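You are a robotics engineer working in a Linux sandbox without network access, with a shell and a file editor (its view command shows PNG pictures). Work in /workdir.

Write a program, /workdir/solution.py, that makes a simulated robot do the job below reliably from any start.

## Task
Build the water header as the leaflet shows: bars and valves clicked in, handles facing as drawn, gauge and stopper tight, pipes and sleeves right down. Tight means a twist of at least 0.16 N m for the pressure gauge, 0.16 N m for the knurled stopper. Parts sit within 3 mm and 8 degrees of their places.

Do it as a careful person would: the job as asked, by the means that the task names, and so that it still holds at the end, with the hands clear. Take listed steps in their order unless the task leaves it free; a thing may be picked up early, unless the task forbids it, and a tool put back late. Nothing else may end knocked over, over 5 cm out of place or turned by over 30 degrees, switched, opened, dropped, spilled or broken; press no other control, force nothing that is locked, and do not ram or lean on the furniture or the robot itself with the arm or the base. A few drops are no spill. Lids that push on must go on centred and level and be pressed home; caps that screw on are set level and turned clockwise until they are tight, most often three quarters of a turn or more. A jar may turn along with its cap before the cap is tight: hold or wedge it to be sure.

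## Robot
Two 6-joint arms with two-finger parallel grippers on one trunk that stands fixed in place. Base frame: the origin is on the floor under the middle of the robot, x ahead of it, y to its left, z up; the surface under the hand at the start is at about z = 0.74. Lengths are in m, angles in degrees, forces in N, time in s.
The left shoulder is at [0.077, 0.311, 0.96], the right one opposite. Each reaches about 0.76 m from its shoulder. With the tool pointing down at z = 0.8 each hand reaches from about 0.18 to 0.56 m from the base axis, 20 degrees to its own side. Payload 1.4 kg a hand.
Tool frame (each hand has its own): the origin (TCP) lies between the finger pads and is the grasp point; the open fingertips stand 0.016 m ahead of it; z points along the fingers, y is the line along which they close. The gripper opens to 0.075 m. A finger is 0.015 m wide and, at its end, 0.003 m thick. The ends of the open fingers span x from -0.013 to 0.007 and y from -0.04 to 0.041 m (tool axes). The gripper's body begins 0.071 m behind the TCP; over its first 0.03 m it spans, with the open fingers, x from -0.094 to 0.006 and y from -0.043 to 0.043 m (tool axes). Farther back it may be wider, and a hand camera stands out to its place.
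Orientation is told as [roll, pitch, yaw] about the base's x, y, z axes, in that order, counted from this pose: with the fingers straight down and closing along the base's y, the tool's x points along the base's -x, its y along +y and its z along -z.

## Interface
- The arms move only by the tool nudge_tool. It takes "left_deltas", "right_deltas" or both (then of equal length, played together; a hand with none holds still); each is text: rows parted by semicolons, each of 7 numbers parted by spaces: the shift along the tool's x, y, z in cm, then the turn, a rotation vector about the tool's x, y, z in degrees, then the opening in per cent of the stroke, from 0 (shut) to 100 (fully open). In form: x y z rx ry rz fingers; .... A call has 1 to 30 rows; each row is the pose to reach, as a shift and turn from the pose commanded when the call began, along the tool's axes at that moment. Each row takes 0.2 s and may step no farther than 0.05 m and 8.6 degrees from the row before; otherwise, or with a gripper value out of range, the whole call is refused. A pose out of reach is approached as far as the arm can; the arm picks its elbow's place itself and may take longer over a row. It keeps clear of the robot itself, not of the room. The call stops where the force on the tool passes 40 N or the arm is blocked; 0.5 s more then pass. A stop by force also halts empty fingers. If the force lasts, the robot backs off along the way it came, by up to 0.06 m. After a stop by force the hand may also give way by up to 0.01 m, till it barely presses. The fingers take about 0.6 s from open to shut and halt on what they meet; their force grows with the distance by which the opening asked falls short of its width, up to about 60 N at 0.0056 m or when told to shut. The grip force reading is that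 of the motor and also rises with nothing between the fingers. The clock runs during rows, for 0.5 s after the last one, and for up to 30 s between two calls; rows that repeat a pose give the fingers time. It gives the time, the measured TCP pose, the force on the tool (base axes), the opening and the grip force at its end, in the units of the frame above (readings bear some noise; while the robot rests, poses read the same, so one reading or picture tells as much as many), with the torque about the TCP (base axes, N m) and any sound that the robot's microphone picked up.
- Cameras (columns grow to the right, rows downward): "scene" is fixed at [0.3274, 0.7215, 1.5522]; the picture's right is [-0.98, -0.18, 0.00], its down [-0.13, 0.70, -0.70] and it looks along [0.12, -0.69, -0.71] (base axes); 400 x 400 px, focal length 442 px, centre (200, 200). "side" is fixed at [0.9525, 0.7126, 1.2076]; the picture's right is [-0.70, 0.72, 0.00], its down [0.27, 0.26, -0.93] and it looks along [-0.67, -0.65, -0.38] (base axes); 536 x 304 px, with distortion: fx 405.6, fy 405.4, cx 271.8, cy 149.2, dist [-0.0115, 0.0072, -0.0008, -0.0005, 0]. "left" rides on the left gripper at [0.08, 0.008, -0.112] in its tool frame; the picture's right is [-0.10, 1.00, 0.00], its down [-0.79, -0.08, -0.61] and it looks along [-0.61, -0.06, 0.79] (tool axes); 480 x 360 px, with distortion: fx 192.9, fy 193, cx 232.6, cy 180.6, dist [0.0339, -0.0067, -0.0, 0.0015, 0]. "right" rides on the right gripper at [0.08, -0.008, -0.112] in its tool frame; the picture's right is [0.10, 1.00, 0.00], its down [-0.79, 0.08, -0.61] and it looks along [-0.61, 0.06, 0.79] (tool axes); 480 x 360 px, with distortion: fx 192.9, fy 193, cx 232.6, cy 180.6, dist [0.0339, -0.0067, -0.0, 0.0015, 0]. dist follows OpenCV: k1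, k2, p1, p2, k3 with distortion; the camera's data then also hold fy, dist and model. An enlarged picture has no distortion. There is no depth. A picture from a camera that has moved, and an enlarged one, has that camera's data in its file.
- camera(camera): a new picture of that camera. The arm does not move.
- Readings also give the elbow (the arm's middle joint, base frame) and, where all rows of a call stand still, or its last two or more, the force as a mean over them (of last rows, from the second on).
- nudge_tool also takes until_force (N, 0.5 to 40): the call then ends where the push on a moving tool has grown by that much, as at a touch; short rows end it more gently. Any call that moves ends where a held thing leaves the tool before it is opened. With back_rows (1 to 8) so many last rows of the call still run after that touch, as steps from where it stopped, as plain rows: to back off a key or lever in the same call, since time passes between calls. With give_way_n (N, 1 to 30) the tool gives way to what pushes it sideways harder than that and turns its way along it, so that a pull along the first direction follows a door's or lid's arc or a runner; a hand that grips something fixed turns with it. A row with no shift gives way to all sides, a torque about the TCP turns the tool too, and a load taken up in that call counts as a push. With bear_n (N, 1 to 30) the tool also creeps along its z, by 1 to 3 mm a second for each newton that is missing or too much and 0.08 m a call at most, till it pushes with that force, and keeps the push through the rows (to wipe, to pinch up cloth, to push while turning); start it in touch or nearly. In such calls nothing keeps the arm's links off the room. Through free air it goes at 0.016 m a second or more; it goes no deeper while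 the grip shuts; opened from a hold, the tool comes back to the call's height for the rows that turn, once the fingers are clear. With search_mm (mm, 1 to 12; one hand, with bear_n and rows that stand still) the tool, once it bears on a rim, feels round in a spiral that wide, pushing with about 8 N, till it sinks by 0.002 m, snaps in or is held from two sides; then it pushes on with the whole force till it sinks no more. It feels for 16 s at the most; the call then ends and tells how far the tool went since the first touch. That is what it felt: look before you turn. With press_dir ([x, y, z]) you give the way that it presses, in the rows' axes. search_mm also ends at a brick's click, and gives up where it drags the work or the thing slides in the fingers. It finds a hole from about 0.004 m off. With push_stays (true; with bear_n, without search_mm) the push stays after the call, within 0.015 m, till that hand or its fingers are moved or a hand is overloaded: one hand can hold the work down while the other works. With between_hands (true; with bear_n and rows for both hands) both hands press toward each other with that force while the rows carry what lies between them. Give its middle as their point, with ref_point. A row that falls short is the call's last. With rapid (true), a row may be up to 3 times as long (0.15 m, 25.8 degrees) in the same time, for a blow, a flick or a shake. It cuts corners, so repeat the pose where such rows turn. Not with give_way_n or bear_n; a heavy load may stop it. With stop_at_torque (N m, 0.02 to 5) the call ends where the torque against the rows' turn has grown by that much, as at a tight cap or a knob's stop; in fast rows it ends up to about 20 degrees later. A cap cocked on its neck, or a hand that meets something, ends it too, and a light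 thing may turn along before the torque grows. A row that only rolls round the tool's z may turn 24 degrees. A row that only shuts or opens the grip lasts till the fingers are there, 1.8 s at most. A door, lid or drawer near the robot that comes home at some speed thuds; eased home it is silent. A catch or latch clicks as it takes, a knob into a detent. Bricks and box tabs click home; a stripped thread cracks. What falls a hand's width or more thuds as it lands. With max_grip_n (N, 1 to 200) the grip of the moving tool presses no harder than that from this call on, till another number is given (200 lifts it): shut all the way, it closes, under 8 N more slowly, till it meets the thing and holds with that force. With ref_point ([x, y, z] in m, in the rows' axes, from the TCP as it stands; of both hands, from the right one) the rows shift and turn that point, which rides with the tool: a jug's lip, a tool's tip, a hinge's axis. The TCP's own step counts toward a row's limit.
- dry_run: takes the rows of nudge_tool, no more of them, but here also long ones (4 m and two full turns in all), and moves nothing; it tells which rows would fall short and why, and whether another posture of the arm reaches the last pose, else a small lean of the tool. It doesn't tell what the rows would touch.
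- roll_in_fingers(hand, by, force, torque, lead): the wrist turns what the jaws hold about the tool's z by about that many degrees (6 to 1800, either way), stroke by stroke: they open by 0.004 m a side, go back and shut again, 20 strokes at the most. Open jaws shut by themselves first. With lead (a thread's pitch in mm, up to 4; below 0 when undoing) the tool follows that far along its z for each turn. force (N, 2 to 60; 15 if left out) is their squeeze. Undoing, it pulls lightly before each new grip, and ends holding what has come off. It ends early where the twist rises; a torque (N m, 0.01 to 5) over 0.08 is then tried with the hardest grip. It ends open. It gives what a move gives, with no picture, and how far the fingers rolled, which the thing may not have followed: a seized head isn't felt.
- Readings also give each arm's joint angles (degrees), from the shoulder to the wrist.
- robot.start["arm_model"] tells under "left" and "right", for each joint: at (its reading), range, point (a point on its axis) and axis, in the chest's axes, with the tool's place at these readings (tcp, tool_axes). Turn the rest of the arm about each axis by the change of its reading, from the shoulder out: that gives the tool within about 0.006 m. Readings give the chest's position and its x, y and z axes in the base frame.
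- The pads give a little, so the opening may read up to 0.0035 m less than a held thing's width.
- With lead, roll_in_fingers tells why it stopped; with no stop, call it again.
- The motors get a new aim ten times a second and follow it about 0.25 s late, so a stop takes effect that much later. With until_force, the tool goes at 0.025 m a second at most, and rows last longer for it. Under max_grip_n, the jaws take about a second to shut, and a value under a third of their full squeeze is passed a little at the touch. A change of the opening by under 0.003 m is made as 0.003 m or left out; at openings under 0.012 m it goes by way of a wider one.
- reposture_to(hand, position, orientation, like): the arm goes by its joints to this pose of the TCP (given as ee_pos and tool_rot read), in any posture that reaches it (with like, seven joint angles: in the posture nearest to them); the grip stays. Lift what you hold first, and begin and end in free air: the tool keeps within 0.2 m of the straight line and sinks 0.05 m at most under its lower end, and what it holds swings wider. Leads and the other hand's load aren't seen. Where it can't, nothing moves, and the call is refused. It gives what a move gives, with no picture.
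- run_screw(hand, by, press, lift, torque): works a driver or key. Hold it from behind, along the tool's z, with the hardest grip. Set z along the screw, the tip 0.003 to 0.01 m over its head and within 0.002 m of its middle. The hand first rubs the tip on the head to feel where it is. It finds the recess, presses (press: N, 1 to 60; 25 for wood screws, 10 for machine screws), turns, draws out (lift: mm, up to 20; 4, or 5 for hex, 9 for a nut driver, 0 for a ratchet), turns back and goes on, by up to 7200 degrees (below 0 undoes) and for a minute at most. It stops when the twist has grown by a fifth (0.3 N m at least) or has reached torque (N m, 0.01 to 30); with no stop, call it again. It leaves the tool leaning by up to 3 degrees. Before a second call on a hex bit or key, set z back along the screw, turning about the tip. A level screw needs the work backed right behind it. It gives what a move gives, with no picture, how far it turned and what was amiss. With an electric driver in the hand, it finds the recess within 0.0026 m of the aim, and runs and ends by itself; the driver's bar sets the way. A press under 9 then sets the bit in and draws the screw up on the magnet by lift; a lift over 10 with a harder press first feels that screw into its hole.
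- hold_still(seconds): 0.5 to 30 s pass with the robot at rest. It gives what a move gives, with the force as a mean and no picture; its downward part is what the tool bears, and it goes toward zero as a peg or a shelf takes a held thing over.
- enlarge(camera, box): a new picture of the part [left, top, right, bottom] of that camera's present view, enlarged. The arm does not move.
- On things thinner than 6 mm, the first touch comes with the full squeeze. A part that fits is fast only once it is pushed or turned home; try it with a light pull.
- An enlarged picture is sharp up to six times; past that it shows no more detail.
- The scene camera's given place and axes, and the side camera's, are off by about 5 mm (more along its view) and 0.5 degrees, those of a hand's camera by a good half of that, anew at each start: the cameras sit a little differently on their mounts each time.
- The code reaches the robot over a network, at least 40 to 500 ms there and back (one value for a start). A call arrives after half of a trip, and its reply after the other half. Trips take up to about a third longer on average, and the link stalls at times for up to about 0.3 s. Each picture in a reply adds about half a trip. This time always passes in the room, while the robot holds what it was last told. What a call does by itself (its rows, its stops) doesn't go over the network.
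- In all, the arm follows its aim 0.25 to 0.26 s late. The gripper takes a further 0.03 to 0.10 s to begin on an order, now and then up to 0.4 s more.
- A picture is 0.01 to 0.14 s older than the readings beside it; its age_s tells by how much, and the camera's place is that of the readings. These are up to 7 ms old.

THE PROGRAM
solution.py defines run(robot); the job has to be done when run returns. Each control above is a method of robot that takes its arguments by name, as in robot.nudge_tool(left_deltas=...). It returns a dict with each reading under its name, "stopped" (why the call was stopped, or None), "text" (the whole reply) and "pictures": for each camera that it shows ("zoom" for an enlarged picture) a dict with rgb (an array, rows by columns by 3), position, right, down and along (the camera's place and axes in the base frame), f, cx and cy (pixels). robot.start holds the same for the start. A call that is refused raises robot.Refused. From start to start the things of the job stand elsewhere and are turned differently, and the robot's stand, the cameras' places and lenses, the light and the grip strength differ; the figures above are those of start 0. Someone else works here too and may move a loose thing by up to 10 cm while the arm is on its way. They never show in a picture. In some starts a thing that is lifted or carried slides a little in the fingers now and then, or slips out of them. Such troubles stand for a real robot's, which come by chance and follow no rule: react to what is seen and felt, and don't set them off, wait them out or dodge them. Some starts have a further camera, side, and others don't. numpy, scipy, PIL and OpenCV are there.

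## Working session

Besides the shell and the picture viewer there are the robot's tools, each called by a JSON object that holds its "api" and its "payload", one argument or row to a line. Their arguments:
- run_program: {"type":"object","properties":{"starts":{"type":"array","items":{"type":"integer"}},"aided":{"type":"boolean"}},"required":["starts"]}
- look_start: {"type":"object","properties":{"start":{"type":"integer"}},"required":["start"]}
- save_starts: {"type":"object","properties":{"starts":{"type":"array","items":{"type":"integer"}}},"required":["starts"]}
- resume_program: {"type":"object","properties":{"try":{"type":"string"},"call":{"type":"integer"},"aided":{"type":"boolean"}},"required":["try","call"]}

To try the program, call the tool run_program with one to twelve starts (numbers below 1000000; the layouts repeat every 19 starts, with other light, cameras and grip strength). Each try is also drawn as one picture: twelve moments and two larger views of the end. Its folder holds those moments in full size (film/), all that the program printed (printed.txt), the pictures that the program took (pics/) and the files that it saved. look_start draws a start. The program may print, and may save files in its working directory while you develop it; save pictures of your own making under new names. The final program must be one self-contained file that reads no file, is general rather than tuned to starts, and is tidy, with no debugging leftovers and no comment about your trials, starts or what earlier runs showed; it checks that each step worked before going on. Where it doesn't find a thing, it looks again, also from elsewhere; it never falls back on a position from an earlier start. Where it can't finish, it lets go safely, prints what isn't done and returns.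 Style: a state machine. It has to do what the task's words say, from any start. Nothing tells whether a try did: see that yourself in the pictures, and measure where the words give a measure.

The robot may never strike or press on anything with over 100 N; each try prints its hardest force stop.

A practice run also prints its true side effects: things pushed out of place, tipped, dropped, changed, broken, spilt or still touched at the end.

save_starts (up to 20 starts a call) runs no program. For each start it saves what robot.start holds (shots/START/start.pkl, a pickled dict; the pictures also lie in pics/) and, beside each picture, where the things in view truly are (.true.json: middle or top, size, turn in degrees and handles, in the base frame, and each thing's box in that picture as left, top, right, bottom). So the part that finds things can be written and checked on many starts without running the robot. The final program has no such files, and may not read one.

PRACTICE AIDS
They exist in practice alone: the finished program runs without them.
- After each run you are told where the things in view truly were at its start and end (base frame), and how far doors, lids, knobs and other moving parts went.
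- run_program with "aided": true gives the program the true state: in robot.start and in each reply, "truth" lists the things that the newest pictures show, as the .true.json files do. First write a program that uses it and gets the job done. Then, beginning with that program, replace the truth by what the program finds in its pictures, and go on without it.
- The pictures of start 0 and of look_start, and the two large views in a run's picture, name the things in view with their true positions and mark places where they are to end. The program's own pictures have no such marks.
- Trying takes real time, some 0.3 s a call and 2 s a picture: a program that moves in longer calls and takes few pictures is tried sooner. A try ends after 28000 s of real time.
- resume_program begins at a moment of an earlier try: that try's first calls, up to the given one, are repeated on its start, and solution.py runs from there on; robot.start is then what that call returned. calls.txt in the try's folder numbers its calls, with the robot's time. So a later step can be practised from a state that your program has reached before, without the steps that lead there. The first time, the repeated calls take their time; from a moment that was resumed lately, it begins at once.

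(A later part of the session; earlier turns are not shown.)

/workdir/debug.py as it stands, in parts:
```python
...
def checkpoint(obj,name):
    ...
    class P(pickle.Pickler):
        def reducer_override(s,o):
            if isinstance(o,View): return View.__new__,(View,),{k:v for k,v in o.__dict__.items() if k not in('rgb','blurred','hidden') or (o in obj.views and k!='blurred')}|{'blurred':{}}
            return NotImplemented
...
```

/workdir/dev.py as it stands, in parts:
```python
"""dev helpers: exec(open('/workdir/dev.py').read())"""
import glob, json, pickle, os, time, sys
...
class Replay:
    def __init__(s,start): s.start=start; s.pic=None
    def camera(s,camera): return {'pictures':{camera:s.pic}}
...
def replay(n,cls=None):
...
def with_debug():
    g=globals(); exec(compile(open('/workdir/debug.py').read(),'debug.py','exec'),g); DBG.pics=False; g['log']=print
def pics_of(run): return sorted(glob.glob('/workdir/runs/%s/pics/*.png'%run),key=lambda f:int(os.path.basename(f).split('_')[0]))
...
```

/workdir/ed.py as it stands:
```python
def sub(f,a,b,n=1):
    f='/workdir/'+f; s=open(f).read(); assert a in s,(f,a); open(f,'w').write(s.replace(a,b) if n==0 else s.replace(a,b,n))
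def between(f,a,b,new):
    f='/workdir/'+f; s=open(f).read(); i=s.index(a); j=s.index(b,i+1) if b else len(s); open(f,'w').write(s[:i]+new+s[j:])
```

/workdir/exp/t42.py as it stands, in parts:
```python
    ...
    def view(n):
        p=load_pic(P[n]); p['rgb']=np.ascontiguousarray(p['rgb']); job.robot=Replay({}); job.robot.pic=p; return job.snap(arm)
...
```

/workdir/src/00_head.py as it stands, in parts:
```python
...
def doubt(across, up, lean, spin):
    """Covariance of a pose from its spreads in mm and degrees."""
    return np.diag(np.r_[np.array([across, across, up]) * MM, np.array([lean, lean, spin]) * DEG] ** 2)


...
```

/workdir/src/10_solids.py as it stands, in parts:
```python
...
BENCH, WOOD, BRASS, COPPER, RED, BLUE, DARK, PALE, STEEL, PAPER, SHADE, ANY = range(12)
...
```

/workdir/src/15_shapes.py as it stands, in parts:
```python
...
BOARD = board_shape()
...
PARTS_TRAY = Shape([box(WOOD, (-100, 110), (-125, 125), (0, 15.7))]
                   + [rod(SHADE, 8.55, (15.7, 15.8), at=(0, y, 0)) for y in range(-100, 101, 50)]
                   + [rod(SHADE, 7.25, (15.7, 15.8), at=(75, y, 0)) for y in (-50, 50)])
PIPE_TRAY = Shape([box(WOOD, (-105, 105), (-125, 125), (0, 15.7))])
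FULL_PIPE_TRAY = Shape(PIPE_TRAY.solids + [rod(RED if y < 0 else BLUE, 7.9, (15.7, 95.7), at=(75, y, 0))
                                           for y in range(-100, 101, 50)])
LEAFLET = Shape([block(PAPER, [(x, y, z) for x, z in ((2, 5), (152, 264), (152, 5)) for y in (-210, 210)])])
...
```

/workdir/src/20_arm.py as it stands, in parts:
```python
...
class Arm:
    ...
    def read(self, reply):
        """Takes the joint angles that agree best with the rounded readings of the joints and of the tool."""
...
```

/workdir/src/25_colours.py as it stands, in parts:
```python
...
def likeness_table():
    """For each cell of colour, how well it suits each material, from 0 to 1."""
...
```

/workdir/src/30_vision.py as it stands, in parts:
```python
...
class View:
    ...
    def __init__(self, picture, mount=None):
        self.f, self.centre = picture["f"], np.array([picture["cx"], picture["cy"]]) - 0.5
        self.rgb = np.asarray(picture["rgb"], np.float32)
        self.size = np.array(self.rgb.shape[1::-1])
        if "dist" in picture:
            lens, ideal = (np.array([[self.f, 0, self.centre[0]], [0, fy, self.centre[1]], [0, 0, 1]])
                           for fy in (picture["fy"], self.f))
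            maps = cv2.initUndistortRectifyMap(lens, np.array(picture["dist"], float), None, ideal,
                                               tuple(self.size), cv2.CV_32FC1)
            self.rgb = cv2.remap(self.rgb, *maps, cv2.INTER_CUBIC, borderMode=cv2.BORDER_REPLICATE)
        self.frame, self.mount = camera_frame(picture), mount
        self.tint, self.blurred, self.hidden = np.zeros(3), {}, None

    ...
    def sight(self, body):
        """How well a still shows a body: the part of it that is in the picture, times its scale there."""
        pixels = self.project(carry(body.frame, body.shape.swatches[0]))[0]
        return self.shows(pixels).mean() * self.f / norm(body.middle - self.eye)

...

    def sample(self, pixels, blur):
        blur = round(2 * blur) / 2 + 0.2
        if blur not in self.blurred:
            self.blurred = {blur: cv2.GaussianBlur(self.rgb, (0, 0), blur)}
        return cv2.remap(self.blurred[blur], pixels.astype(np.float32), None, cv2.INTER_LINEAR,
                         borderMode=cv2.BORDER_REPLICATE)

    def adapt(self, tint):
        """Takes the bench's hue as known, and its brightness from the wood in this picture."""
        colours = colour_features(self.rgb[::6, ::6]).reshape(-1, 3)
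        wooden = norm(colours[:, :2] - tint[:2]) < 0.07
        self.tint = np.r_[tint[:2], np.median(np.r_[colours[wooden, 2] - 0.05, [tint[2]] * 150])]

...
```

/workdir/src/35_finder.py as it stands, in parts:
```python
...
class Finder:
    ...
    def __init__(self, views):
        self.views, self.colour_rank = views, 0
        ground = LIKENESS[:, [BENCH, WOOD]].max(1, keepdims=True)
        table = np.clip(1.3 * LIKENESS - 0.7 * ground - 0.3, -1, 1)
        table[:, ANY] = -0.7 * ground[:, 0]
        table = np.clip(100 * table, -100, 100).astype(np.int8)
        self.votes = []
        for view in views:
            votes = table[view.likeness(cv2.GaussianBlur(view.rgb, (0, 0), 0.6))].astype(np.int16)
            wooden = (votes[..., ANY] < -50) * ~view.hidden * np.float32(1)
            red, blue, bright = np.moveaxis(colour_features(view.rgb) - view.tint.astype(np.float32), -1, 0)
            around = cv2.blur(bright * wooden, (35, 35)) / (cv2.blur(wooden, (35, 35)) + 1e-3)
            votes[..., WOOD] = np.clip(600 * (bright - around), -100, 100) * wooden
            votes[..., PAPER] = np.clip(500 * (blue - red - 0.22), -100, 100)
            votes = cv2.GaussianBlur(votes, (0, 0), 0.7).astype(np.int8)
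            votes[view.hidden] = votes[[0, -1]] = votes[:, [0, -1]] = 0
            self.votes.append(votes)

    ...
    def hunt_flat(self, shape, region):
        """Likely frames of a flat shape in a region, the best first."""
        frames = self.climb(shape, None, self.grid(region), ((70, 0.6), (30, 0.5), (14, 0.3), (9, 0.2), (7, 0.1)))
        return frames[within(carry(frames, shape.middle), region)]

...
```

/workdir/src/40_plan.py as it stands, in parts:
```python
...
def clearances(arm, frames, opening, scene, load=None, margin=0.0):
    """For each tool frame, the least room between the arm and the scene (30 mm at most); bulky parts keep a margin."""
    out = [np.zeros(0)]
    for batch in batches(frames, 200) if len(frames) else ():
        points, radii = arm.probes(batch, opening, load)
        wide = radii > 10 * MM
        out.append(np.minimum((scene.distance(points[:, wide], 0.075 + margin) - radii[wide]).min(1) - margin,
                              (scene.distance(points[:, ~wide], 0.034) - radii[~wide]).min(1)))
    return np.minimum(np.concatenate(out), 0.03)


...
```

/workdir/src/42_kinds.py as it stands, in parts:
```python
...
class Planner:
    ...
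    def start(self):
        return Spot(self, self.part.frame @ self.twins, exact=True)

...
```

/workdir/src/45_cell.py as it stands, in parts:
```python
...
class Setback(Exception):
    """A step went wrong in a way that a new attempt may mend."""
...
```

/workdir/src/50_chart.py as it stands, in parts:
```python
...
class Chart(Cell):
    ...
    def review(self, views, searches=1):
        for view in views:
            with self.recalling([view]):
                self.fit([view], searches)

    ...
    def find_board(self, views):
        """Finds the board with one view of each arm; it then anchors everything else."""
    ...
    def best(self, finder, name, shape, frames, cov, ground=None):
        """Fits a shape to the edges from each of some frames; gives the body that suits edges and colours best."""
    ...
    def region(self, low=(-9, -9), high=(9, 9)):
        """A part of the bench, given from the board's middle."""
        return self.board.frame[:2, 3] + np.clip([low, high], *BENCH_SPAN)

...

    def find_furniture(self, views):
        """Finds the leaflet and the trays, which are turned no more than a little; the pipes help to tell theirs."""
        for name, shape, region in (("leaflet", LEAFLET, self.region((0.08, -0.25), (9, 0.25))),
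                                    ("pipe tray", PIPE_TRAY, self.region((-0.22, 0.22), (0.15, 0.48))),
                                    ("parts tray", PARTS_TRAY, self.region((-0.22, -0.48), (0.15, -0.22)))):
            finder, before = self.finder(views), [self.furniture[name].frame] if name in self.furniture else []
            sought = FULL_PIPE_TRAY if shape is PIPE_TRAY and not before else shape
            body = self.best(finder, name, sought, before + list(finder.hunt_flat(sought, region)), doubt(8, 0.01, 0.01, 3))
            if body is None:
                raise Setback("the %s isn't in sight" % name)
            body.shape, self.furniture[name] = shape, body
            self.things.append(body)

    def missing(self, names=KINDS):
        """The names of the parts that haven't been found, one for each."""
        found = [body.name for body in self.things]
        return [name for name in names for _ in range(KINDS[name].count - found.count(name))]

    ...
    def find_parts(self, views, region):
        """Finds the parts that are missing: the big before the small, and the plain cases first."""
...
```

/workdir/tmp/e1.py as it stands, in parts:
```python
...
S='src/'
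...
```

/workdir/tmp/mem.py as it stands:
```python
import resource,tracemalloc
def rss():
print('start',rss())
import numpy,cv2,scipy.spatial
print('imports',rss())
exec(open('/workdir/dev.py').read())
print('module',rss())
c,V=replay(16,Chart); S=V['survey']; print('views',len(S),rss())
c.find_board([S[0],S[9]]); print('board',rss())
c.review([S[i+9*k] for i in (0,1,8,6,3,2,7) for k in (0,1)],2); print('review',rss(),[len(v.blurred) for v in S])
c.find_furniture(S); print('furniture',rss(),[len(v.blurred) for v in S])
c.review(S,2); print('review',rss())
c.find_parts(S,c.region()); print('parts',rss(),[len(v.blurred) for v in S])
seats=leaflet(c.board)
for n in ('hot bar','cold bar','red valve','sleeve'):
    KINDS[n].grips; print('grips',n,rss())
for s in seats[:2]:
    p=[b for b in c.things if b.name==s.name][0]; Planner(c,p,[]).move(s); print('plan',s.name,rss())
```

```bash
cd /workdir; grep -n "\.sample(" src/*.py; cat > tmp/mem2.py <<'EOF'
import tracemalloc
exec(open('/workdir/dev.py').read())
tracemalloc.start()
def rep(t):
    c,p=tracemalloc.get_traced_memory(); print(t,'cur %d peak %d'%(c/1e6,p/1e6)); tracemalloc.reset_peak()
c,V=replay(16,Chart); S=V['survey']; rep('views')
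for s,n in ((BOARD,'board'),(LEAFLET,'leaflet'),(FULL_PIPE_TRAY,'pt'),(PARTS_TRAY,'tray')): s.swatches; rep('swatches '+n)
import functools
def watch(cls,name):
    f=getattr(cls,name)
    @functools.wraps(f)
    def g(*a,**k):
        c0,p0=tracemalloc.get_traced_memory(); tracemalloc.reset_peak()
        r=f(*a,**k)
        c1,p1=tracemalloc.get_traced_memory()
        W[name]=max(W.get(name,0),(p1-c0)/1e6)
        return r
    setattr(cls,name,g)
W={}
for cls,n in ((Scene,'cast'),(Finder,'poll'),(Finder,'__init__'),(Outline,'profile'),(Outline,'measure'),(Ground,'gaps'),(Scene,'distance')): watch(cls,n)
c.find_board([S[0],S[9]]); print(W)
c.review([S[i+9*k] for i in (0,1,8,6,3,2,7) for k in (0,1)],2); print(W)
c.find_furniture(S); print(W); rep('furn')
c.review(S,2)
c.find_parts(S,c.region()); print(W); rep('parts')
EOF
python tmp/mem2.py
```

```text
src/30_vision.py:162:        lanes = [view.sample(line + s * aside, 0.45 * np.median(self.step) + 0.2) for s in (-1, 0, 1)]
views cur 62 peak 77
swatches board cur 62 peak 63
swatches leaflet cur 62 peak 63
swatches pt cur 62 peak 63
swatches tray cur 62 peak 63
{'__init__': 74.592912, 'poll': 7.104544, 'cast': 2.481887, 'measure': 3.887255, 'profile': 2.271736}
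{'__init__': 74.592912, 'poll': 7.104544, 'cast': 3.197362, 'measure': 3.904602, 'profile': 2.271736}
{'__init__': 74.593032, 'poll': 9.305648, 'cast': 3.197362, 'measure': 3.904602, 'profile': 2.271736}
furn cur 92 peak 139
{'__init__': 74.593032, 'poll': 13.820139, 'cast': 6.718775, 'measure': 4.039776, 'profile': 4.407312, 'gaps': 13.767447}
parts cur 100 peak 150
```

```bash
cd /workdir; cat src/25_colours.py | cut -c1-170 | head -80; grep -n "finder\|\.views" src/60_skills.py src/70_job.py src/45_cell.py
```

```text
# ---------------------------------------------------------------- colours

COLOUR_LOW, COLOUR_STEP, COLOUR_CELLS = np.array([-1.0, -1.4, -2.4]), np.array([0.015, 0.025, 0.1]), (140, 100, 36)

# A material's colours lie along a line of (redness, blueness), told against the bench's own colour.
# Then come the line's width, the range of brightness and the softness of that range's ends.
COLOURS = ((BENCH, (-0.11, 0.17), (0.03, -0.03), 0.024, (-0.3, 0.25), 0.2),
           (BENCH, (0.00, 0.00), (0.13, -0.12), 0.033, (-0.75, -0.2), 0.2),
           (WOOD, (-0.15, 0.12), (-0.035, -0.05), 0.022, (0.05, 0.7), 0.2),
           (WOOD, (-0.04, -0.04), (0.07, -0.17), 0.025, (-0.7, -0.1), 0.25),
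           (BRASS, (0.04, -0.33), (0.27, -1.15), 0.055, (-1.5, 0.3), 0.3),
           (BRASS, (-0.13, -0.16), (0.04, -0.5), 0.05, (0.0, 0.8), 0.2),
           (COPPER, (0.19, -0.15), (0.36, -0.33), 0.045, (-1.7, 0.3), 0.3),
           (COPPER, (0.36, -0.35), (0.58, -0.75), 0.06, (-2.0, 0.3), 0.3),
           (RED, (0.35, 0.08), (0.85, 0.02), 0.11, (-1.7, 0.3), 0.3),
           (BLUE, (-0.33, 0.52), (-0.75, 0.85), 0.085, (-1.7, 0.3), 0.3),
           (DARK, (-0.24, 0.32), (-0.12, 0.16), 0.045, (-2.5, -0.45), 0.2),
           (DARK, (-0.12, 0.16), (0.03, -0.05), 0.045, (-2.5, -1.0), 0.2),
           (PALE, (-0.26, 0.34), (-0.18, 0.22), 0.035, (0.0, 1.2), 0.25),
           (STEEL, (-0.26, 0.36), (-0.16, 0.23), 0.05, (-1.0, 1.2), 0.3),
           (STEEL, (-0.16, 0.23), (-0.05, 0.06), 0.035, (-1.2, 0.8), 0.3),
           (PAPER, (-0.26, 0.36), (-0.09, 0.17), 0.035, (-0.7, 1.2), 0.25))


def likeness_table():
    """For each cell of colour, how well it suits each material, from 0 to 1."""
    cells = np.indices(COLOUR_CELLS).reshape(3, -1).T * COLOUR_STEP + COLOUR_LOW
    table = np.zeros((len(cells), ANY + 1), np.float32)
    for material, start, end, width, (low, high), softness in COLOURS:
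        line, offset = np.subtract(end, start), cells[:, :2] - start
        aside = norm(offset - np.clip(offset @ line / (line @ line), 0, 1)[:, None] * line) / width
        beyond = (cells[:, 2] - np.clip(cells[:, 2], low, high)) / softness
        table[:, material] = np.maximum(table[:, material], (1 + (aside ** 2 + beyond ** 2) / 6) ** -3)
    table /= np.maximum(table.max(1, keepdims=True), 0.05)
    table[:, SHADE] = 1 / (1 + np.exp((cells[:, 2] + 0.4) / 0.12))
    table[:, ANY] = 1
    return table


LIKENESS = likeness_table()
src/60_skills.py:68:        self.views += views
src/70_job.py:136:        self.find_parts(views + self.views, self.region())
src/70_job.py:176:        self.views, self.clicks, self.reviewed = [], 0, False
```

```bash
cd /workdir; cat > tmp/e.py <<'EOF'
from ed import *
sub('src/25_colours.py','''LIKENESS = likeness_table()''','''def vote_table():
    """For each cell of colour, how much it speaks for each material and against the bench, from -100 to 100."""
    ground = LIKENESS[:, [BENCH, WOOD]].max(1, keepdims=True)
    table = np.clip(1.3 * LIKENESS - 0.7 * ground - 0.3, -1, 1)
    table[:, ANY] = -0.7 * ground[:, 0]
    return (100 * table).astype(np.int8)


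LIKENESS = likeness_table()
VOTES = vote_table()''')
between('src/35_finder.py','        self.views, self.colour_rank = views, 0','        for view in views:','        self.views, self.colour_rank, self.votes = views, 0, []\n')
sub('src/35_finder.py','votes = table[view.likeness','votes = VOTES[view.likeness')
between('src/30_vision.py','    def sample(self, pixels, blur):','    def adapt','''    def sample(self, lanes, blur):
        """The colours at some arrays of pixels, in the picture blurred by so much."""
        blur = round(2 * blur) / 2 + 0.2
        low = np.clip(lanes.min((0, 1, 2)) - 4 * blur - 1, 0, self.size - 1).astype(int)
        high = np.clip(lanes.max((0, 1, 2)) + 4 * blur + 3, 1, self.size).astype(int)
        patch = cv2.GaussianBlur(self.rgb[low[1]:high[1], low[0]:high[0]], (0, 0), blur)
        return [cv2.remap(patch, lane.astype(np.float32), None, cv2.INTER_LINEAR, borderMode=cv2.BORDER_REPLICATE)
                for lane in lanes - low]

''')
sub('src/30_vision.py','self.tint, self.blurred, self.hidden = np.zeros(3), {}, None','self.tint, self.hidden = np.zeros(3), None')
sub('src/30_vision.py','lanes = [view.sample(line + s * aside, 0.45 * np.median(self.step) + 0.2) for s in (-1, 0, 1)]','lanes = view.sample(np.array([line - aside, line, line + aside]), 0.45 * np.median(self.step) + 0.2)')
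between('src/50_chart.py','    def find_furniture(self, views):','    def missing(','''    def find_furniture(self, views):
        """Finds the leaflet and the trays, which are turned no more than a little."""
        self.find_flat(views, "leaflet", LEAFLET, self.region((0.08, -0.25), (9, 0.25)))
        self.find_flat(views, "pipe tray", PIPE_TRAY, self.region((-0.22, 0.22), (0.15, 0.48)))
        self.find_flat(views, "parts tray", PARTS_TRAY, self.region((-0.22, -0.48), (0.15, -0.22)))

    def find_flat(self, views, name, shape, region):
        """Finds a piece of furniture in a region; the first time, the pipes help to tell their tray."""
        finder, before = self.finder(views), [self.furniture[name].frame] if name in self.furniture else []
        sought = FULL_PIPE_TRAY if shape is PIPE_TRAY and not before else shape
        body = self.best(finder, name, sought, before + list(finder.hunt_flat(sought, region)), doubt(8, 0.01, 0.01, 3))
        if body is None:
            raise Setback("the %s isn't in sight" % name)
        body.shape, self.furniture[name] = shape, body
        self.things.append(body)

''')
sub('debug.py',"if k not in('rgb','blurred','hidden') or (o in obj.views and k!='blurred')}|{'blurred':{}}","if k not in('rgb','hidden') or o in obj.views}")
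sub('tmp/mem.py',",[len(v.blurred) for v in S]","",0)
EOF
PYTHONPATH=. python tmp/e.py; time python tmp/mem.py; cat src/70_job.py
```

```text
start rss 12 peak 12 MB
imports rss 77 peak 77 MB
module rss 165 peak 165 MB
views 18 rss 189 peak 189 MB
board rss 194 peak 194 MB
review rss 194 peak 194 MB
furniture rss 227 peak 227 MB
review rss 227 peak 227 MB
parts rss 245 peak 245 MB
grips hot bar rss 245 peak 245 MB
grips cold bar rss 245 peak 245 MB
grips red valve rss 245 peak 245 MB
grips sleeve rss 245 peak 245 MB
plan hot bar rss 245 peak 245 MB
plan cold bar rss 245 peak 245 MB
# ---------------------------------------------------------------- the job

State = Enum("State", "CALIBRATE SURVEY CHOOSE INSPECT PICK FETCH SET_DOWN ENTER FASTEN CHECK RECOVER REVIEW FINISH DONE")

# Poses of the left hand (x, y, z, azimuth, tilt) from which its camera sees all of its side; the right hand mirrors them.
SURVEY = np.array([(0.40, 0.10, 1.00, -15, 10), (0.27, 0.13, 1.00, -25, 2), (0.52, 0.12, 0.98, -20, 25),
                   (0.42, 0.30, 1.00, 0, 10), (0.40, 0.42, 0.97, -60, 25), (0.27, 0.36, 1.00, 0, 2),
                   (0.42, 0.17, 0.97, 50, 25), (0.43, 0.44, 1.00, 8, 10), (0.54, 0.36, 0.98, 5, 25)])


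class Job(Hands):
    """The state machine: each state is a method that gives the next state."""

    MOST_SETBACKS, MOST_FAILURES, HEMMED_IN = 30, 10, 6.0

    def __init__(self, robot):
        super().__init__(robot)
        self.state, self.seats, self.seat, self.move, self.suspect = State.CALIBRATE, [], None, None, None
        self.shunned, self.fetched, self.doubted, self.reviewed = [], [], [], False
        self.surveys = self.reviews = self.setbacks = 0

    def step(self):
        """Goes through one state; whatever goes wrong in it leads to a recovery."""
        try:
            self.state = getattr(self, "on_" + self.state.name.lower())()
        except Exception as setback:
            print("setback:", setback)
            self.note_failure()
            self.state = State.RECOVER if self.setbacks < self.MOST_SETBACKS else State.FINISH

    def note_failure(self):
        """Counts a failure against the seat, and shuns the pose of the hand at which it came about."""
        self.setbacks += 1
        if self.seat and self.state is not State.RECOVER:
            self.seat.failures += 1
        if self.state in (State.PICK, State.FETCH, State.SET_DOWN, State.ENTER, State.FASTEN):
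            frame = self.move.start if self.state is State.PICK else self.move.end
            self.shunned.append((self.move.arm, frame @ self.move.grip))

    @property
    def loose(self):
        seated = [seat.part for seat in self.seats]
        return [body for body in self.things if body.name in KINDS and body not in seated]

    @staticmethod
    def doubtful(part):
        """Whether a small part needs a closer look, as it is lying or showed poorly."""
        return part.shape.size < 0.05 and not part.inspected and (part.frame[2, 2] < 0.9 or part.quality < 0.2)

    def visit(self, arm, stop):
        """Takes a picture from a pose of the survey, if the hand can get there."""
        x, y, z, azimuth, tilt = stop
        side = np.sign(SHOULDER[arm.hand][1])
        frame = leaning(np.array([x, side * y, z]), side * azimuth * DEG, tilt * DEG)
        if slack(arm.model.joints(frame)) > DEG and clearances(arm, frame[None], arm.opening, self.obstacles(arm))[0] > 0.02:
            with suppress(Setback):
                self.travel(arm, frame)
                return [self.snap(arm)]
        return []

    def plan(self, seat):
        """The cheapest first move for a seat; None if no part can be brought there."""
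        if seat.part:
            return Planner(self, seat.part, self.shunned).regrip(seat)
        parts, moves = [part for part in self.loose if part.name == seat.name], []
        for part in sorted(parts, key=lambda part: (part.frame[2, 2] < 0.9, -part.quality)):
            if not any(move.cost < 5 for move in moves):
                moves += filter(None, [self.first_move(part, seat)])
        best = min(moves, key=lambda move: move.cost + 20 * move.rough, default=None)
        if best and best.risk < self.HEMMED_IN:
            return best
        return next(filter(None, map(self.make_room, parts)), best)

    def make_room(self, part):
        """A move that takes away the loose part that most hinders the taking of another; None if none is to blame."""
        def risk(without):
            return Planner(self, part, self.shunned, without).start().giving.min()

        skin = carry(part.frame, part.shape.skin(8 * MM))
        gaps = {other: Scene([other]).distance(skin).min() for other in self.loose if other is not part}
        near = sorted((other for other in gaps if gaps[other] < 0.05), key=gaps.get)
        if not near or not risk(near) + 3 < risk([]):
            return None
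        moves = (self.first_move(other, None) for other in sorted(near, key=lambda other: risk([other])))
        return next((move for move in moves if move and move.risk < self.HEMMED_IN), None)

    def first_move(self, part, seat):
        """The first move of a part toward a seat, or to a free place; if it is hard to take, it is fetched out once."""
        move = Planner(self, part, self.shunned).move(seat)
        if move and (move.risk < self.HEMMED_IN or any(norm(part.middle - place) < 0.035 for place in self.fetched)):
            return move
        rough = Fetcher(self, part, self.shunned).move(None)
        return rough if rough and (not move or rough.risk < move.risk - 1.5) else move

    def vacate(self, seat):
        """Forgets the part in a seat, with all that it carried."""
        for other in self.seats:
            if seat in other.chain:
                other.vacate()

    # ---- the states

    def on_calibrate(self):
        """Finds where the cameras sit on the hands, the colour of the light, and the board."""
        firsts = []
        for arm in self.arms:
            views = self.visit(arm, SURVEY[5]) + self.visit(arm, SURVEY[1]) + self.visit(arm, SURVEY[0])
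            self.learn_tint(arm, views)
            fingers = []
            for opening in (0.035, STROKE):
                self.grip(arm, opening)
                fingers.append(self.snap(arm, [130, 100, 340, 258]))
            self.calibrate_camera(arm, fingers)
            firsts.append(views[-1])
            self.park(arm)
        self.find_board(firsts)
        self.seats = leaflet(self.board)
        return State.SURVEY

    def on_survey(self):
        """Charts all loose things anew; a part that has gone missing may be in the seat that was tried."""
        stops = SURVEY + bool(self.surveys) * RNG.uniform(-1, 1, SURVEY.shape) * [0.03, 0.04, 0.02, 15, 2]
        self.surveys, tours = self.surveys + 1, []
        self.park_both()
        for arm in self.arms:
            arm.model.forget(0.15)
            self.grip(arm, STROKE)
            tours.append([view for stop in stops for view in self.visit(arm, stop)])
            self.park(arm)
        views = [view for pair in zip_longest(*tours) for view in pair if view]
        loose = self.loose
        self.things = [body for body in self.things if body not in loose and body.name not in self.furniture]
        self.review(views[:14], 2)
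        self.find_furniture(views)
        self.review(views, 2)
        self.find_parts(views + self.views, self.region())
        for seat in self.seats:
            if seat.tried and seat.ready and not seat.part and self.missing([seat.name]):
                seat.part, seat.tried = Body(seat.name, KINDS[seat.name].shape, seat.home, doubt(1, 1, 1, 1)), False
                self.things.append(seat.part)
                self.doubted.append(seat)
        return State.CHOOSE

    def on_choose(self):
        """Chooses the next seat in the leaflet's order, a part for it, and the part's first move."""
        self.doubted = [seat for seat in self.doubted if seat.part]
        if self.doubted:
            self.seat = self.doubted.pop(0)
            return State.CHECK
        waiting = [seat for seat in self.seats if not seat.done and seat.ready and seat.failures < self.MOST_FAILURES]
        if not waiting:
            return State.FINISH if self.reviewed else State.REVIEW
        waiting = [seat for seat in waiting if seat.stage == waiting[0].stage]
        strays = [part for part in self.loose if part.shape.size < 0.05
                  and within(carry(inverse(self.board.frame), part.middle), BOARD_SPAN)]
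        options = chain(((None, self.first_move(part, None)) for part in strays),
                        ((seat, self.plan(seat)) for seat in waiting))
        self.seat, self.move = next((option for option in options if option[1]), (None, None))
        parts = [part for part in self.loose if (part is self.move.part if self.move else part.name == waiting[0].name)]
        self.suspect = next(filter(self.doubtful, parts), None)
        if self.suspect:
            return State.INSPECT
        if self.move:
            return State.PICK
        self.seat = waiting[0]
        self.seat.failures += 2
        return State.CHECK if self.seat.part else State.SURVEY

    def on_inspect(self):
        self.inspect(self.suspect)
        return State.CHOOSE

    def on_pick(self):
        move, seat = self.move, self.seat
        self.park(self.other(move.arm))
        self.views, self.clicks, self.reviewed = [], 0, False
        self.approach(move)
        self.clasp(move, KINDS[move.part.name].squeeze)
        if seat and seat.part:
            self.post_watcher(move, seat)
            return State.FASTEN
        self.lift(move)
        return State.FETCH if move.rough else State.ENTER if move.stand is None else State.SET_DOWN

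    def on_fetch(self):
        if self.seat:
            self.seat.failures += 1
        self.lay_down(self.move)
        self.suspect, self.move = self.move.part, None
        self.fetched.append(self.suspect.middle)
        return State.INSPECT

    def on_set_down(self):
        if self.seat:
            self.seat.failures += self.move.part.name != self.seat.name
        self.set_down(self.move)
        return State.CHOOSE

    def on_enter(self):
        self.enter(self.move, self.seat)
        self.seat.part = self.move.part
        self.seat.part.inspected = True
        return State.FASTEN

    def on_fasten(self):
        """Makes a part fast; one that had to be drawn off again is entered anew."""
        move, seat = self.move, self.seat
        fasten = {THREAD: self.screw_home, BARB: self.seat_pipe, SLIDE: self.slide_on}.get(seat.fitting, self.press_home)
        fasten(move, seat)
        if seat.part:
            self.release(move)
            return State.CHECK
        seat.failures += 1
        if seat.failures % 3 == 0:
            raise Setback("the %s jams" % seat.name)
        return State.ENTER

    def on_check(self):
        """Sees how a part sits; if something was heard to pop out, the bar under it is pressed again."""
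        seat, self.move, clicks, self.clicks = self.seat, None, self.clicks, 0
        seat.fast |= clicks > 0 and bool(seat.fitting.pushes)
        if clicks < 0:
            seat.chain[0].fast = seat.chain[0].done = False
        if not self.examine(seat):
            self.vacate(seat)
            raise Setback("the %s isn't in its seat" % seat.name)
        seat.judge()
        return State.CHOOSE

    def on_recover(self):
        """Empties the hands: a part that is in its seat stays there, any other is put on the bench."""
        move, seat = self.move, self.seat
        seated = bool(move and seat and seat.part)
        if move and move.arm.held:
            self.command(move.arm, [move.arm.sent] * 3)
            with suppress(Setback):
                self.check_hold(move)
        if move and move.arm.held and not seated:
            with suppress(Setback):
                self.park(self.other(move.arm))
            self.lay_down(Planner(self, move.part, []).retreat(move))
        elif move and (move.arm.held or seated):
            self.release(move)
        self.move = None
        if seated:
            return State.CHECK
        return State.SURVEY if self.seats else State.CALIBRATE

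    def on_review(self):
        """Looks the whole header over; seats that seem amiss are then checked, and those given up get a second round."""
        self.reviewed, self.reviews, self.seat = True, self.reviews + 1, None
        for seat in self.seats if self.reviews == 1 else ():
            seat.failures //= 2
        taken = [seat for seat in self.seats if seat.done]
        parts, middle = [seat.part for seat in taken], carry(self.board.frame, 0.09 * Z)
        self.park_both()
        for arm in self.arms:
            self.post(arm, middle, parts, [self.other(arm).eye], (0.25, 0.36))
        for seat in taken:
            seat.part.loosen(0.4, 0.7, 0.5, 1.5 * (seat.fitting is not CLIP))
            self.allow_play(seat, 0.7)
        self.fit([self.zoom(arm, [middle] + [part.middle for part in parts]) for arm in self.arms], 2)
        self.doubted = [seat for seat in taken if not seat.sound or (seat.part.seen > 0.05 and seat.part.support < 0.3)]
        return State.CHOOSE

    def on_finish(self):
        """Lets go of anything still held where it rests, takes the hands away, and tells what isn't done."""
        for arm in self.arms:
            with suppress(Setback, self.robot.Refused):
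                if arm.held:
                    self.glide(arm, shifted(arm.frame, (BENCH_Z - arm.held.middle[2]) * Z), step=5 * MM, until_force=12)
                    self.release(self.move)
                self.park(arm)
        undone = [seat.name for seat in self.seats if not (seat.done and seat.fast)] if self.seats else ["everything"]
        print("not done: " + ", ".join(undone) if undone else "the header is built")
        return State.DONE


def run(robot):
    job = Job(robot)
    while job.state is not State.DONE:
        job.step()
real	0m57.962s
user	1m32.250s
sys	0m0.172s
```

```bash
cd /workdir; cat src/60_skills.py
```

```text
# ---------------------------------------------------------------- handling parts

class Hands(Chart):
    """Takes parts, sets them down, and fits them into their seats."""

    HOVER = 11 * MM
    TIGHT = 0.22

    def track(self, arms, part, points, spreads, carriers=()):
        """Finds a part anew in enlarged pictures; it is sought farther afield if it or what it sits on doesn't show well."""
        views, frame = [self.zoom(arm, points) for arm in arms], part.frame
        holder = next((arm for arm in arms if arm.held is part), None)
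        for scale, searches in ((1, 1), (3, 2)):
            part.loosen(*np.multiply(spreads, scale))
            for carrier in carriers:
                carrier.loosen(*np.multiply((0.1, 0.02, 0.1, 0.02), scale ** 2))
            self.fit(views, searches, looseness=0.3 * scale)
            if holder and spreads[1] * scale > 0.5 and self.has_slid(holder, views):
                part.loosen(1, 1, 1, 1)
                self.fit(views)
            if min(body.support for body in (part, *carriers)) > 0.48:
                break
        if part.support < 0.3:
            part.frame = frame
            if holder:
                holder.hold(part)
            raise Setback("the %s doesn't show where it should" % part.name)

    def has_slid(self, arm, views):
        """Whether views show a held part clearly better after a slide or a swing between the pads; if so, it is put there."""
        part, stills = arm.held, [view.still() for view in views]
        for still in stills:
            still.hidden = np.zeros_like(still.hidden)
        cov = turned_doubt(np.diag(np.array([4 * MM, MM, 4 * MM, DEG, 5 * DEG, DEG]) ** 2), arm.frame[:3, :3]) + doubt(0, 7, 0, 0)
        slid = Body(part.name, part.shape, part.frame, cov)
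        Fit(stills, [body for body in self.bodies if body is not part] + [slid], [slid]).run(2)
        moved = norm(carry(slid.frame, part.shape.hull) - carry(part.frame, part.shape.hull)).max()
        if slid.support < part.support + 0.04 or moved < 2.5 * MM or slid.seen < 0.7 * part.seen:
            return False
        part.frame = slid.frame
        arm.hold(part)
        return True

    def post(self, arm, point, through, eyes=(), span=(0.17, 0.42), ghosts=()):
        """Has a hand's camera look at a point, from another side than some eyes."""
        for frame in islice(self.viewpoints(arm, point, through, eyes, span, ghosts), 0, 24, 3):
            with suppress(Setback):
                self.travel(arm, frame)
                return self.look(arm, 2)
        raise Setback("the %s hand finds no place to look from" % arm.hand)

    def inspect(self, part):
        """Looks at a doubtful part from close by, and finds anew what lies there."""
        arm, point, views, eyes = self.arms[int(part.middle[1] < 0)], part.middle, [], []
        self.park(self.other(arm))
        self.things.remove(part)
        self.things.append(Body("unknown", UNKNOWN, pose(point)))
        for _ in range(3):
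            with suppress(Setback):
                views.append(self.post(arm, point, self.things[-1:], eyes, (0.15, 0.26)))
                views.append(self.zoom(arm, self.things[-1].surround(25 * MM)))
                eyes.append(arm.eye)
        self.things.pop()
        known = len(self.things)
        self.find_parts(views, point[:2] + [[-0.05], [0.05]])
        for body in self.things[known:]:
            body.inspected = True
        self.views += views

    # ---- taking and leaving

    def check_hold(self, move):
        if move.arm.width < move.width - 6 * MM:
            move.arm.let_go()
            raise Setback("the %s has slipped from the hand" % move.part.name)

    def check_grasp(self, move, above):
        """Makes sure that a part, as it now lies in the fingers, can be brought to a frame and on to the end of its move."""
        self.check_hold(move)
        arm, frames = move.arm, np.array([above, move.end]) @ move.arm.grasp
        room = clearances(arm, frames[1:], move.width, self.obstacles(arm, with_other=False))[0]
        if slack(arm.model.joints(frames)).min() < 0 or room < -3 * MM:
            raise Setback("the %s has slid too far in the fingers" % move.part.name)

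    def lane(self, move, frame):
        """The shift that takes the hand from a grip at a frame clear of the part, and the opening for it.

        Both are chosen to leave the fingers the most room; the upright way comes first, as the arm errs most in height.
        """
        scene, alone, options = Scene(self.things), Scene([move.part]), []
        ahead = unit(np.cross(frame[:3, 1], Z))
        for way in unit(np.array([Z, Z + 0.3 * ahead, Z - 0.3 * ahead, Z - frame[:3, 2], -frame[:3, 2]])):
            shifts = np.outer(np.arange(15) * 5 * MM, way)
            frames = shifted(frame, shifts)
            free = slack(move.arm.model.joints(frames))
            reach = max(np.argmin(np.r_[free > 2 * DEG, False]) - 1, 3)
            clear = alone.distance(carry(frames, hand_probes(0)[:, :3])).min(1)
            last = min(reach, 7 + np.argmax(np.r_[clear[7:] > 10 * MM, True]))
            for opening in np.minimum(move.opening + np.array([0, 6, 13]) * MM, STROKE):
                probes = hand_probes(opening)
                gaps = scene.distance(carry(frames[:last + 1], probes[:, :3]), 0.06) - probes[:, 3]
                cost = np.log(np.exp(-gaps[1:] / (2 * MM)).sum() + 2) + 0.6 * angle_between(way, Z) + 15 * opening
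                cost += 2 * np.clip(1 - clear[last] / (10 * MM), 0, 1) + 4 * np.clip(1 - free[last] / (9 * DEG), 0, 1)
                options.append((cost, shifts[last], opening))
        return min(options, key=lambda option: option[0])[1:]

    def approach(self, move):
        """Brings the open fingers round a part."""
        arm, part = move.arm, move.part
        part.put(move.start)
        shift, opening = self.lane(move, part.frame @ move.grip)
        self.grip(arm, opening)
        self.travel(arm, shifted(part.frame @ move.grip, shift))
        for body in self.furniture.values():
            body.loosen(2, 0.01, 0.01, 0.7)
        lean = 0.7 if part.frame[2, 2] > 0.99 else 2
        part.loosen(3, 0.7, lean, 3)
        self.look(arm, 2)
        bias = np.zeros(3)
        for _ in range(3):
            self.track([arm], part, part.surround(12 * MM), (1, 0.3, lean / 2, 1))
            if norm(difference(part.frame, move.start)[:3]) > 15 * MM:
                raise Setback("the %s has moved" % part.name)
            miss = self.close_in(move, shift, bias)
            if norm(difference(part.frame @ move.grip, arm.frame)[:3]) < 4.5 * MM:
                return
            bias = bias + 0.7 * np.clip(miss, -5 * MM, 5 * MM) * [1, 1, 0]
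            self.glide(arm, shifted(arm.frame, shift))
        raise Setback("the fingers don't get round the %s" % part.name)

    def close_in(self, move, shift, bias):
        """Takes the open hand down its lane, with a bias, and steers it to the grip; gives by how much it missed the lane."""
        arm, part = move.arm, move.part
        goal = shifted(part.frame @ move.grip, bias)
        if norm(np.cross(difference(goal, arm.frame)[:3], unit(shift))) > 5 * MM:
            self.glide(arm, shifted(goal, shift), step=5 * MM)
        self.glide(arm, shifted(goal, 0.8 * shift), goal, step=7 * MM, free=False)
        self.track([arm], part, part.surround(12 * MM), (0.5, 0.2, 0.3, 0.5))
        miss = difference(part.frame @ move.grip, arm.frame)[:3]
        for tolerance in (1.2 * MM, 3.2 * MM) if miss[2] > -16 * MM else ():
            self.steer(arm, pose(), part.frame @ move.grip, np.array([0.7, 0.7, 1, 0.01, 0.01, 0.01]), tolerance)
        return miss - shift * miss[2] / shift[2]

    def clasp(self, move, squeeze):
        """Shuts the fingers on a part, which centres it between the pads."""
        arm, part = move.arm, move.part
        self.grip(arm, 0, squeeze)
        self.command(arm, [arm.sent])
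        if not -5 * MM < arm.width - move.width < (11 if move.rough else 2) * MM:
            self.release(move)
            raise Setback("the fingers didn't close on the %s as they should" % part.name)
        offset = difference(inverse(part.frame @ move.grip) @ arm.frame, pose())
        part.put(arm.frame @ inverse(move.grip @ twist_pose(offset * [1, 0, 1, 0, 1, 0])))
        arm.hold(part)
        part.cov = doubt(0.7, 0.7, 1, 1)

    def lift(self, move):
        arm, part = move.arm, move.part
        arm.weight = KINDS[part.name].weight
        self.glide(arm, shifted(arm.frame, 14 * MM * Z), shifted(arm.frame, LIFT * Z), step=8 * MM)
        self.check_hold(move)
        if not move.rough:
            self.track([arm], part, part.surround(18 * MM), (1, 1, 1.5, 1.5))

    def unclasp(self, arm, opening):
        arm.let_go()
        self.relax(arm)
        self.grip(arm, opening)

    def release(self, move):
        shift, opening = self.lane(move, move.arm.frame)
        self.unclasp(move.arm, opening)
        self.glide(move.arm, shifted(move.arm.frame, shift), step=9 * MM)

    def carry_to(self, move, frame):
        """Brings a held part to a frame, and sees how it lies in the fingers there."""
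        arm, part = move.arm, move.part
        self.check_grasp(move, frame)
        self.travel(arm, frame @ arm.grasp)
        self.check_hold(move)
        part.loosen(1, 1, 1.5, 1.5)
        self.look(arm)
        self.track([arm], part, part.surround(18 * MM), (0.7, 0.7, 1, 1))

    def lower(self, move, frame):
        """Lowers a held part onto the bench at a frame, and leaves it there."""
        arm = move.arm
        self.glide(arm, shifted(frame, 8 * MM * Z) @ arm.grasp)
        arm.weight = 0
        self.glide(arm, shifted(frame, -5 * MM * Z) @ arm.grasp, step=4 * MM, free=False)
        self.release(move)

    def lay_down(self, move):
        """Puts a part on the bench without a look at how it lies in the fingers."""
        self.travel(move.arm, shifted(move.end, LIFT * Z) @ move.arm.grasp)
        self.lower(move, move.end)

    def set_down(self, move):
        part = move.part
        self.carry_to(move, shifted(move.end, LIFT * Z))
        self.check_grasp(move, shifted(move.end, 8 * MM * Z))
        self.lower(move, move.end)
        part.put(shifted(move.stand, (part.frame - move.end)[:3, 3] * [1, 1, 0]))
        part.cov = doubt(4, 0.3, 0.5 if move.stand[2, 2] > 0.9 else 3, 4)
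        self.look(move.arm, 2)
        self.track([move.arm], part, part.surround(20 * MM), (1, 0.1, 0.2, 1))
        part.inspected = part.support > 0.55

    # ---- seats

    @staticmethod
    def scope(seat, part):
        """The points that a picture should hold while a part goes into its seat."""
        if part.shape.size > 0.05:
            return part.surround(10 * MM)
        return np.vstack([carry(seat.sunk(0), 0.025 * np.vstack([np.eye(3), -np.eye(3)])), part.middle])

    def post_watcher(self, move, seat, anew=False):
        """Has the free hand's camera look at a seat from the side; if anew, from another one than before."""
        arm, part = move.arm, move.part
        ghosts = arm.ghosts(seat.target(part, min(seat.fitting.depth, 0.02)) @ arm.grasp)
        eyes = [arm.eye] + [self.other(arm).eye] * anew
        self.post(self.other(arm), seat.sunk(0)[:3, 3], (part, seat.carrier), eyes, ghosts=ghosts)
        self.watch(seat, part, (1, 1, 1, 1))

    def watch(self, seat, part, spreads=(0.3, 0.3, 0.3, 0.2)):
        if seat.fitting in (BARB, SLIDE):
            seat.carrier.rock(seat.pivot, 0.4 * spreads[2])
        self.track(self.arms, part, self.scope(seat, part), spreads, [seat.carrier])

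    def hover(self, arm, seat):
        """Glides down to where the shoulder alone should take a held part into the mouth of its seat."""
        q = arm.model.joints(seat.target(arm.held, 0) @ arm.grasp)
        q[1] += self.HOVER / arm.levers(q, inverse(arm.grasp)[:3, 3])[1, 2]
        if seat.depth(arm.held) > -0.02:
            self.glide(arm, shifted(arm.frame, (seat.depth(arm.held) + 0.03) * Z), step=7 * MM)
        self.glide(arm, arm.model.frame(q), step=6 * MM)
        self.watch(seat, arm.held, (0.7, 0.7, 1, 0.5))

    def line_up(self, arm, seat, bias):
        """Steers a held part until lowering the shoulder will take it into the mouth of its seat, with a bias."""
        part, fitting = arm.held, seat.fitting
        for _ in range(7):
            if seat.entered(part):
                return
            if norm(arm.miss(inverse(arm.grasp), seat.target(part, 0), True)[0][:2]) > 7 * MM:
                self.hover(arm, seat)
            target = shifted(seat.target(part, 0), bias)
            if self.steer(arm, inverse(arm.grasp), target, np.r_[1, 1, 1, fitting.levers], fitting.play, True):
                return
            self.watch(seat, part)

    def sink(self, arm, seat):
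        """Lowers a held part by the shoulder until it is in the mouth of its seat or on the rim."""
        for _ in range(0 if seat.entered(arm.held) else 3):
            self.swing(arm, max(arm.miss(inverse(arm.grasp), seat.target(arm.held, 8 * MM), True)[2], 1.7 * DEG))
            if seat.depth(arm.held) > -1.5 * MM:
                break
        self.watch(seat, arm.held, (0.5, 1, 1, 0.5))

    def enter(self, move, seat):
        """Takes a held part into the mouth of its seat; where it lands on the rim tells where to aim next."""
        arm, part, fitting, misses = move.arm, move.part, seat.fitting, [np.zeros(3)]
        seat.carrier.loosen(0.4, 0.3, 0.7, 0.2)
        self.carry_to(move, seat.sunk(-0.03) @ spun(seat.spin(move.end)))
        seat.tried = True
        for attempt in range(12):
            arm.weight = KINDS[part.name].weight
            if attempt % 3 == 0:
                self.post_watcher(move, seat, attempt > 0)
            self.check_grasp(move, seat.sunk(-self.HOVER) @ spun(seat.spin(move.end)))
            if attempt % 3 == 0 or seat.depth(part) > 3 * MM:
                self.hover(arm, seat)
            bias = (attempt > 3) * 0.7 * fitting.play * turn(2.4 * attempt * Z)[0] - np.mean(misses, 0)
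            self.line_up(arm, seat, bias)
            self.sink(arm, seat)
            miss = difference(part.frame, seat.sunk(0))[:3] - bias
            misses.append(np.clip(miss, -2 * fitting.play, 2 * fitting.play) * [1, 1, 0])
            if fitting.pushes and not seat.entered(part) and seat.aside(part) < fitting.play + 0.7 * MM:
                self.push(arm, seat, 8 * MM, fitting.pushes[min(attempt, 1)])
            if seat.entered(part) or self.clicks > 0:
                return
        raise Setback("the %s doesn't go into its seat" % part.name)

    def push(self, arm, seat, depth, force):
        """Pushes a held part toward a depth in its seat; a bar is kept against the tall end of its clips."""
        arm.weight = 0
        self.shove(arm, seat.target(arm.held, depth) @ arm.grasp, force, seat.home[:3, 1] if seat.fitting is CLIP else None)
        self.watch(seat, arm.held, (0.7, 2, 1, 0.5))

    def press_home(self, move, seat):
        """Pushes harder and harder until a part is home, or the arm can do no more."""
        pushes = seat.fitting.pushes
        for force in pushes:
            self.push(move.arm, seat, seat.fitting.depth, force)
            seat.fast |= self.clicks > 0
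            if self.stopped or (seat.fast and seat.filled and (self.clicks or force > pushes[0])):
                break

    def seat_pipe(self, move, seat):
        """Pushes a pipe down; if it jams on the barb it is drawn off again, and else it is stood upright."""
        self.press_home(move, seat)
        if seat.depth(move.part) > 12 * MM:
            self.right_up(move.arm, seat)
        else:
            self.glide(move.arm, shifted(move.arm.frame, 35 * MM * Z), step=5 * MM)
            seat.vacate()

    def right_up(self, arm, seat):
        """Draws the middle of a pipe over its valve's port, a little harder each time that it doesn't follow."""
        point, strain = carry(inverse(arm.grasp), seat.part.shape.middle), np.zeros(6)
        levers, rest = arm.levers(arm.q, point), arm.rest()
        give = levers.T @ (levers / STIFFNESS[:, None])
        for _ in range(6):
            if norm(seat.overhang) < 1.3 * MM:
                break
            strain = strain - arm.strain(arm.q, np.linalg.solve(give, seat.overhang), point)
            self.strive(arm, np.array([rest + strain + DRAG * np.clip(strain / (0.3 * DEG), -1, 1)] * 3))
            self.watch(seat, seat.part, (0.7, 0.3, 1.5, 0.3))

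    def slide_on(self, move, seat):
        """Takes a loose ring well onto its pipe, from where it slides down by itself."""
        arm, part = move.arm, move.part
        self.glide(arm, shifted(arm.frame, -max(15 * MM - seat.depth(part), 4 * MM) * Z), step=4 * MM, free=False)

    def sweep(self, move, seat):
        """The least and the most spin about a seat's axis that the hand can reach from where it is."""
        arm, angles = move.arm, np.arange(-20, 21) * 6 * DEG
        frames = turned(self.centred(move, seat), np.outer(angles, seat.home[:3, 2]), seat.home[:3, 3])
        room = clearances(arm, frames, move.opening, self.obstacles(arm, [move.part]), margin=SAG)
        free = slack(arm.model.joints(frames))
        blocked = np.nonzero((free < min(12 * DEG, free[20])) | (room < min(6 * MM, room[20] - MM)))[0]
        ends = np.max(blocked[blocked < 20] + 1, initial=0), np.min(blocked[blocked > 20] - 1, initial=40)
        return angles[list(ends)] + self.hand_spin(move, seat, arm.frame)

    def centred(self, move, seat):
        """The frame in which the hand, at its present spin, rightly grips a part that is nearly down."""
        return seat.sunk(seat.fitting.depth - 1.5 * MM) @ spun(self.hand_spin(move, seat, move.arm.frame)) @ move.grip

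    def circle_to(self, move, seat, spin, frame, force):
        """Takes the hand round a seat's axis to a spin, as if it began at a frame, and pushes down on the way."""
        arm = move.arm
        angle = spin - self.hand_spin(move, seat, frame)
        angles = np.linspace(0, angle, int(abs(angle) / (6.5 * DEG)) + 2)[1:]
        path = arm.model.joints(turned(frame, np.outer(angles, seat.home[:3, 2]), seat.home[:3, 3]))
        aims = arm.aims(path) + arm.strain(path, -force * Z, np.zeros(3))
        self.strive(arm, np.vstack([aims, aims[-1]]))
        if self.stopped:
            raise Setback("the hand was stopped while it turned the %s" % move.part.name)

    @staticmethod
    def hand_spin(move, seat, frame):
        """The spin of a hand's frame about a seat, counted near to the one at which the move ends."""
        planned = seat.spin(move.end)
        return planned + wrap(seat.spin(frame @ inverse(move.grip)) - planned)

    def stroke(self, move, seat, start, end, squeeze):
        """Goes open to one spin, shuts with a force if there is one and turns to another; gives the twist felt there."""
        arm = move.arm
        self.circle_to(move, seat, start, self.centred(move, seat), 0)
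        if squeeze:
            self.steer(arm, pose(), self.centred(move, seat), np.array([1, 1, 0.8, 0.01, 0.01, 0.01]), 2.8 * MM, taps=3)
            self.grip(arm, 0, squeeze)
            if arm.width < move.width - 6 * MM:
                raise Setback("the %s is no longer between the fingers" % move.part.name)
        self.circle_to(move, seat, end, self.centred(move, seat), 3 * bool(squeeze))
        twist = arm.torque[2]
        if squeeze:
            self.unclasp(arm, move.opening)
        return twist

    def screw_home(self, move, seat):
        """Turns a part in with a grip that slips once it is down, and then with harder ones until it is tight."""
        arm, part = move.arm, move.part
        self.park(self.other(arm))
        low, high = self.sweep(move, seat)
        if high - low < 25 * DEG:
            raise Setback("there is no room to turn the %s" % part.name)
        gentle = squeeze = 0.38 / move.width
        self.grip(arm, 0, 1.5 * gentle)
        self.circle_to(move, seat, low, arm.frame, 3)
        self.unclasp(arm, move.opening)
        part.frame, near = seat.target(part, seat.fitting.depth - 1.5 * MM), min(low + 36 * DEG, high)
        free, tight = [self.stroke(move, seat, near, low, 0) + 0.035] * 2, 0
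        for count in range(int(5.5 * 2 * np.pi / (high - low)) + 12):
            if count % 4 == 0:
                part.cov = doubt(0.3, 1.5, 0.5, 1)
                self.fit([self.zoom(arm, part.surround(35 * MM))])
            twist = self.stroke(move, seat, high if squeeze == gentle else near, low, squeeze)
            excess = twist - np.median(free)
            tight = (tight + (excess > self.TIGHT)) * (excess > 0.07)
            if tight == 2:
                seat.fast = True
                return
            free += [twist] * bool(excess < 0.05 and len(free) < 8)
            growth = np.interp(excess, (0.03, 0.07, 0.12, self.TIGHT, 0.3), (0.6, 1.25, 1.35, 1.1, 1))
            squeeze = squeeze * growth if squeeze * growth > 1.15 * gentle else gentle
            squeeze = min(squeeze, 3.3 * gentle)

    @staticmethod
    def allow_play(seat, angle):
        """Allows for a lean of the valve under a seat, with all that it carries up to there."""
        if seat.fitting in (BARB, SLIDE):
            for each in seat.chain[1:]:
                each.part.rock(seat.pivot, angle)

    def examine(self, seat):
        """Finds how a part that has been let go sits, from new sides if need be; tells whether it is in its seat."""
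        part = seat.part
        spin, perched = spun(seat.spin(part.frame)), [seat.sunk(np.clip(seat.depth(part), 0, seat.fitting.depth - 3 * MM))]
        guesses = [frame @ spin for frame in [seat.home] + perched * (not seat.filled)] + [part.frame] * (not seat.entered(part))
        points = carry(np.array(guesses), part.shape.hull).reshape(-1, 3)
        for attempt in range(4):
            if attempt:
                arm = self.arms[attempt % 2]
                self.post(arm, carry(guesses[0], part.shape.middle), (part, seat.carrier), [self.other(arm).eye])
            views, found = [self.zoom(arm, np.vstack([points + 12 * MM, points - 12 * MM])) for arm in self.arms], []
            for guess in guesses:
                part.frame, part.cov = guess, doubt(0.5, 1.5, 1.2, 3)
                self.allow_play(seat, 0.7)
                self.fit(views, 2)
                found.append((part.support * (part.seen > 0.06), part.frame, part.cov))
            support, part.frame, part.cov = max(found, key=lambda finding: finding[0])
            if support > 0.45 and (seat.entered(part) or attempt > 1):
                return seat.entered(part)
        return False
```

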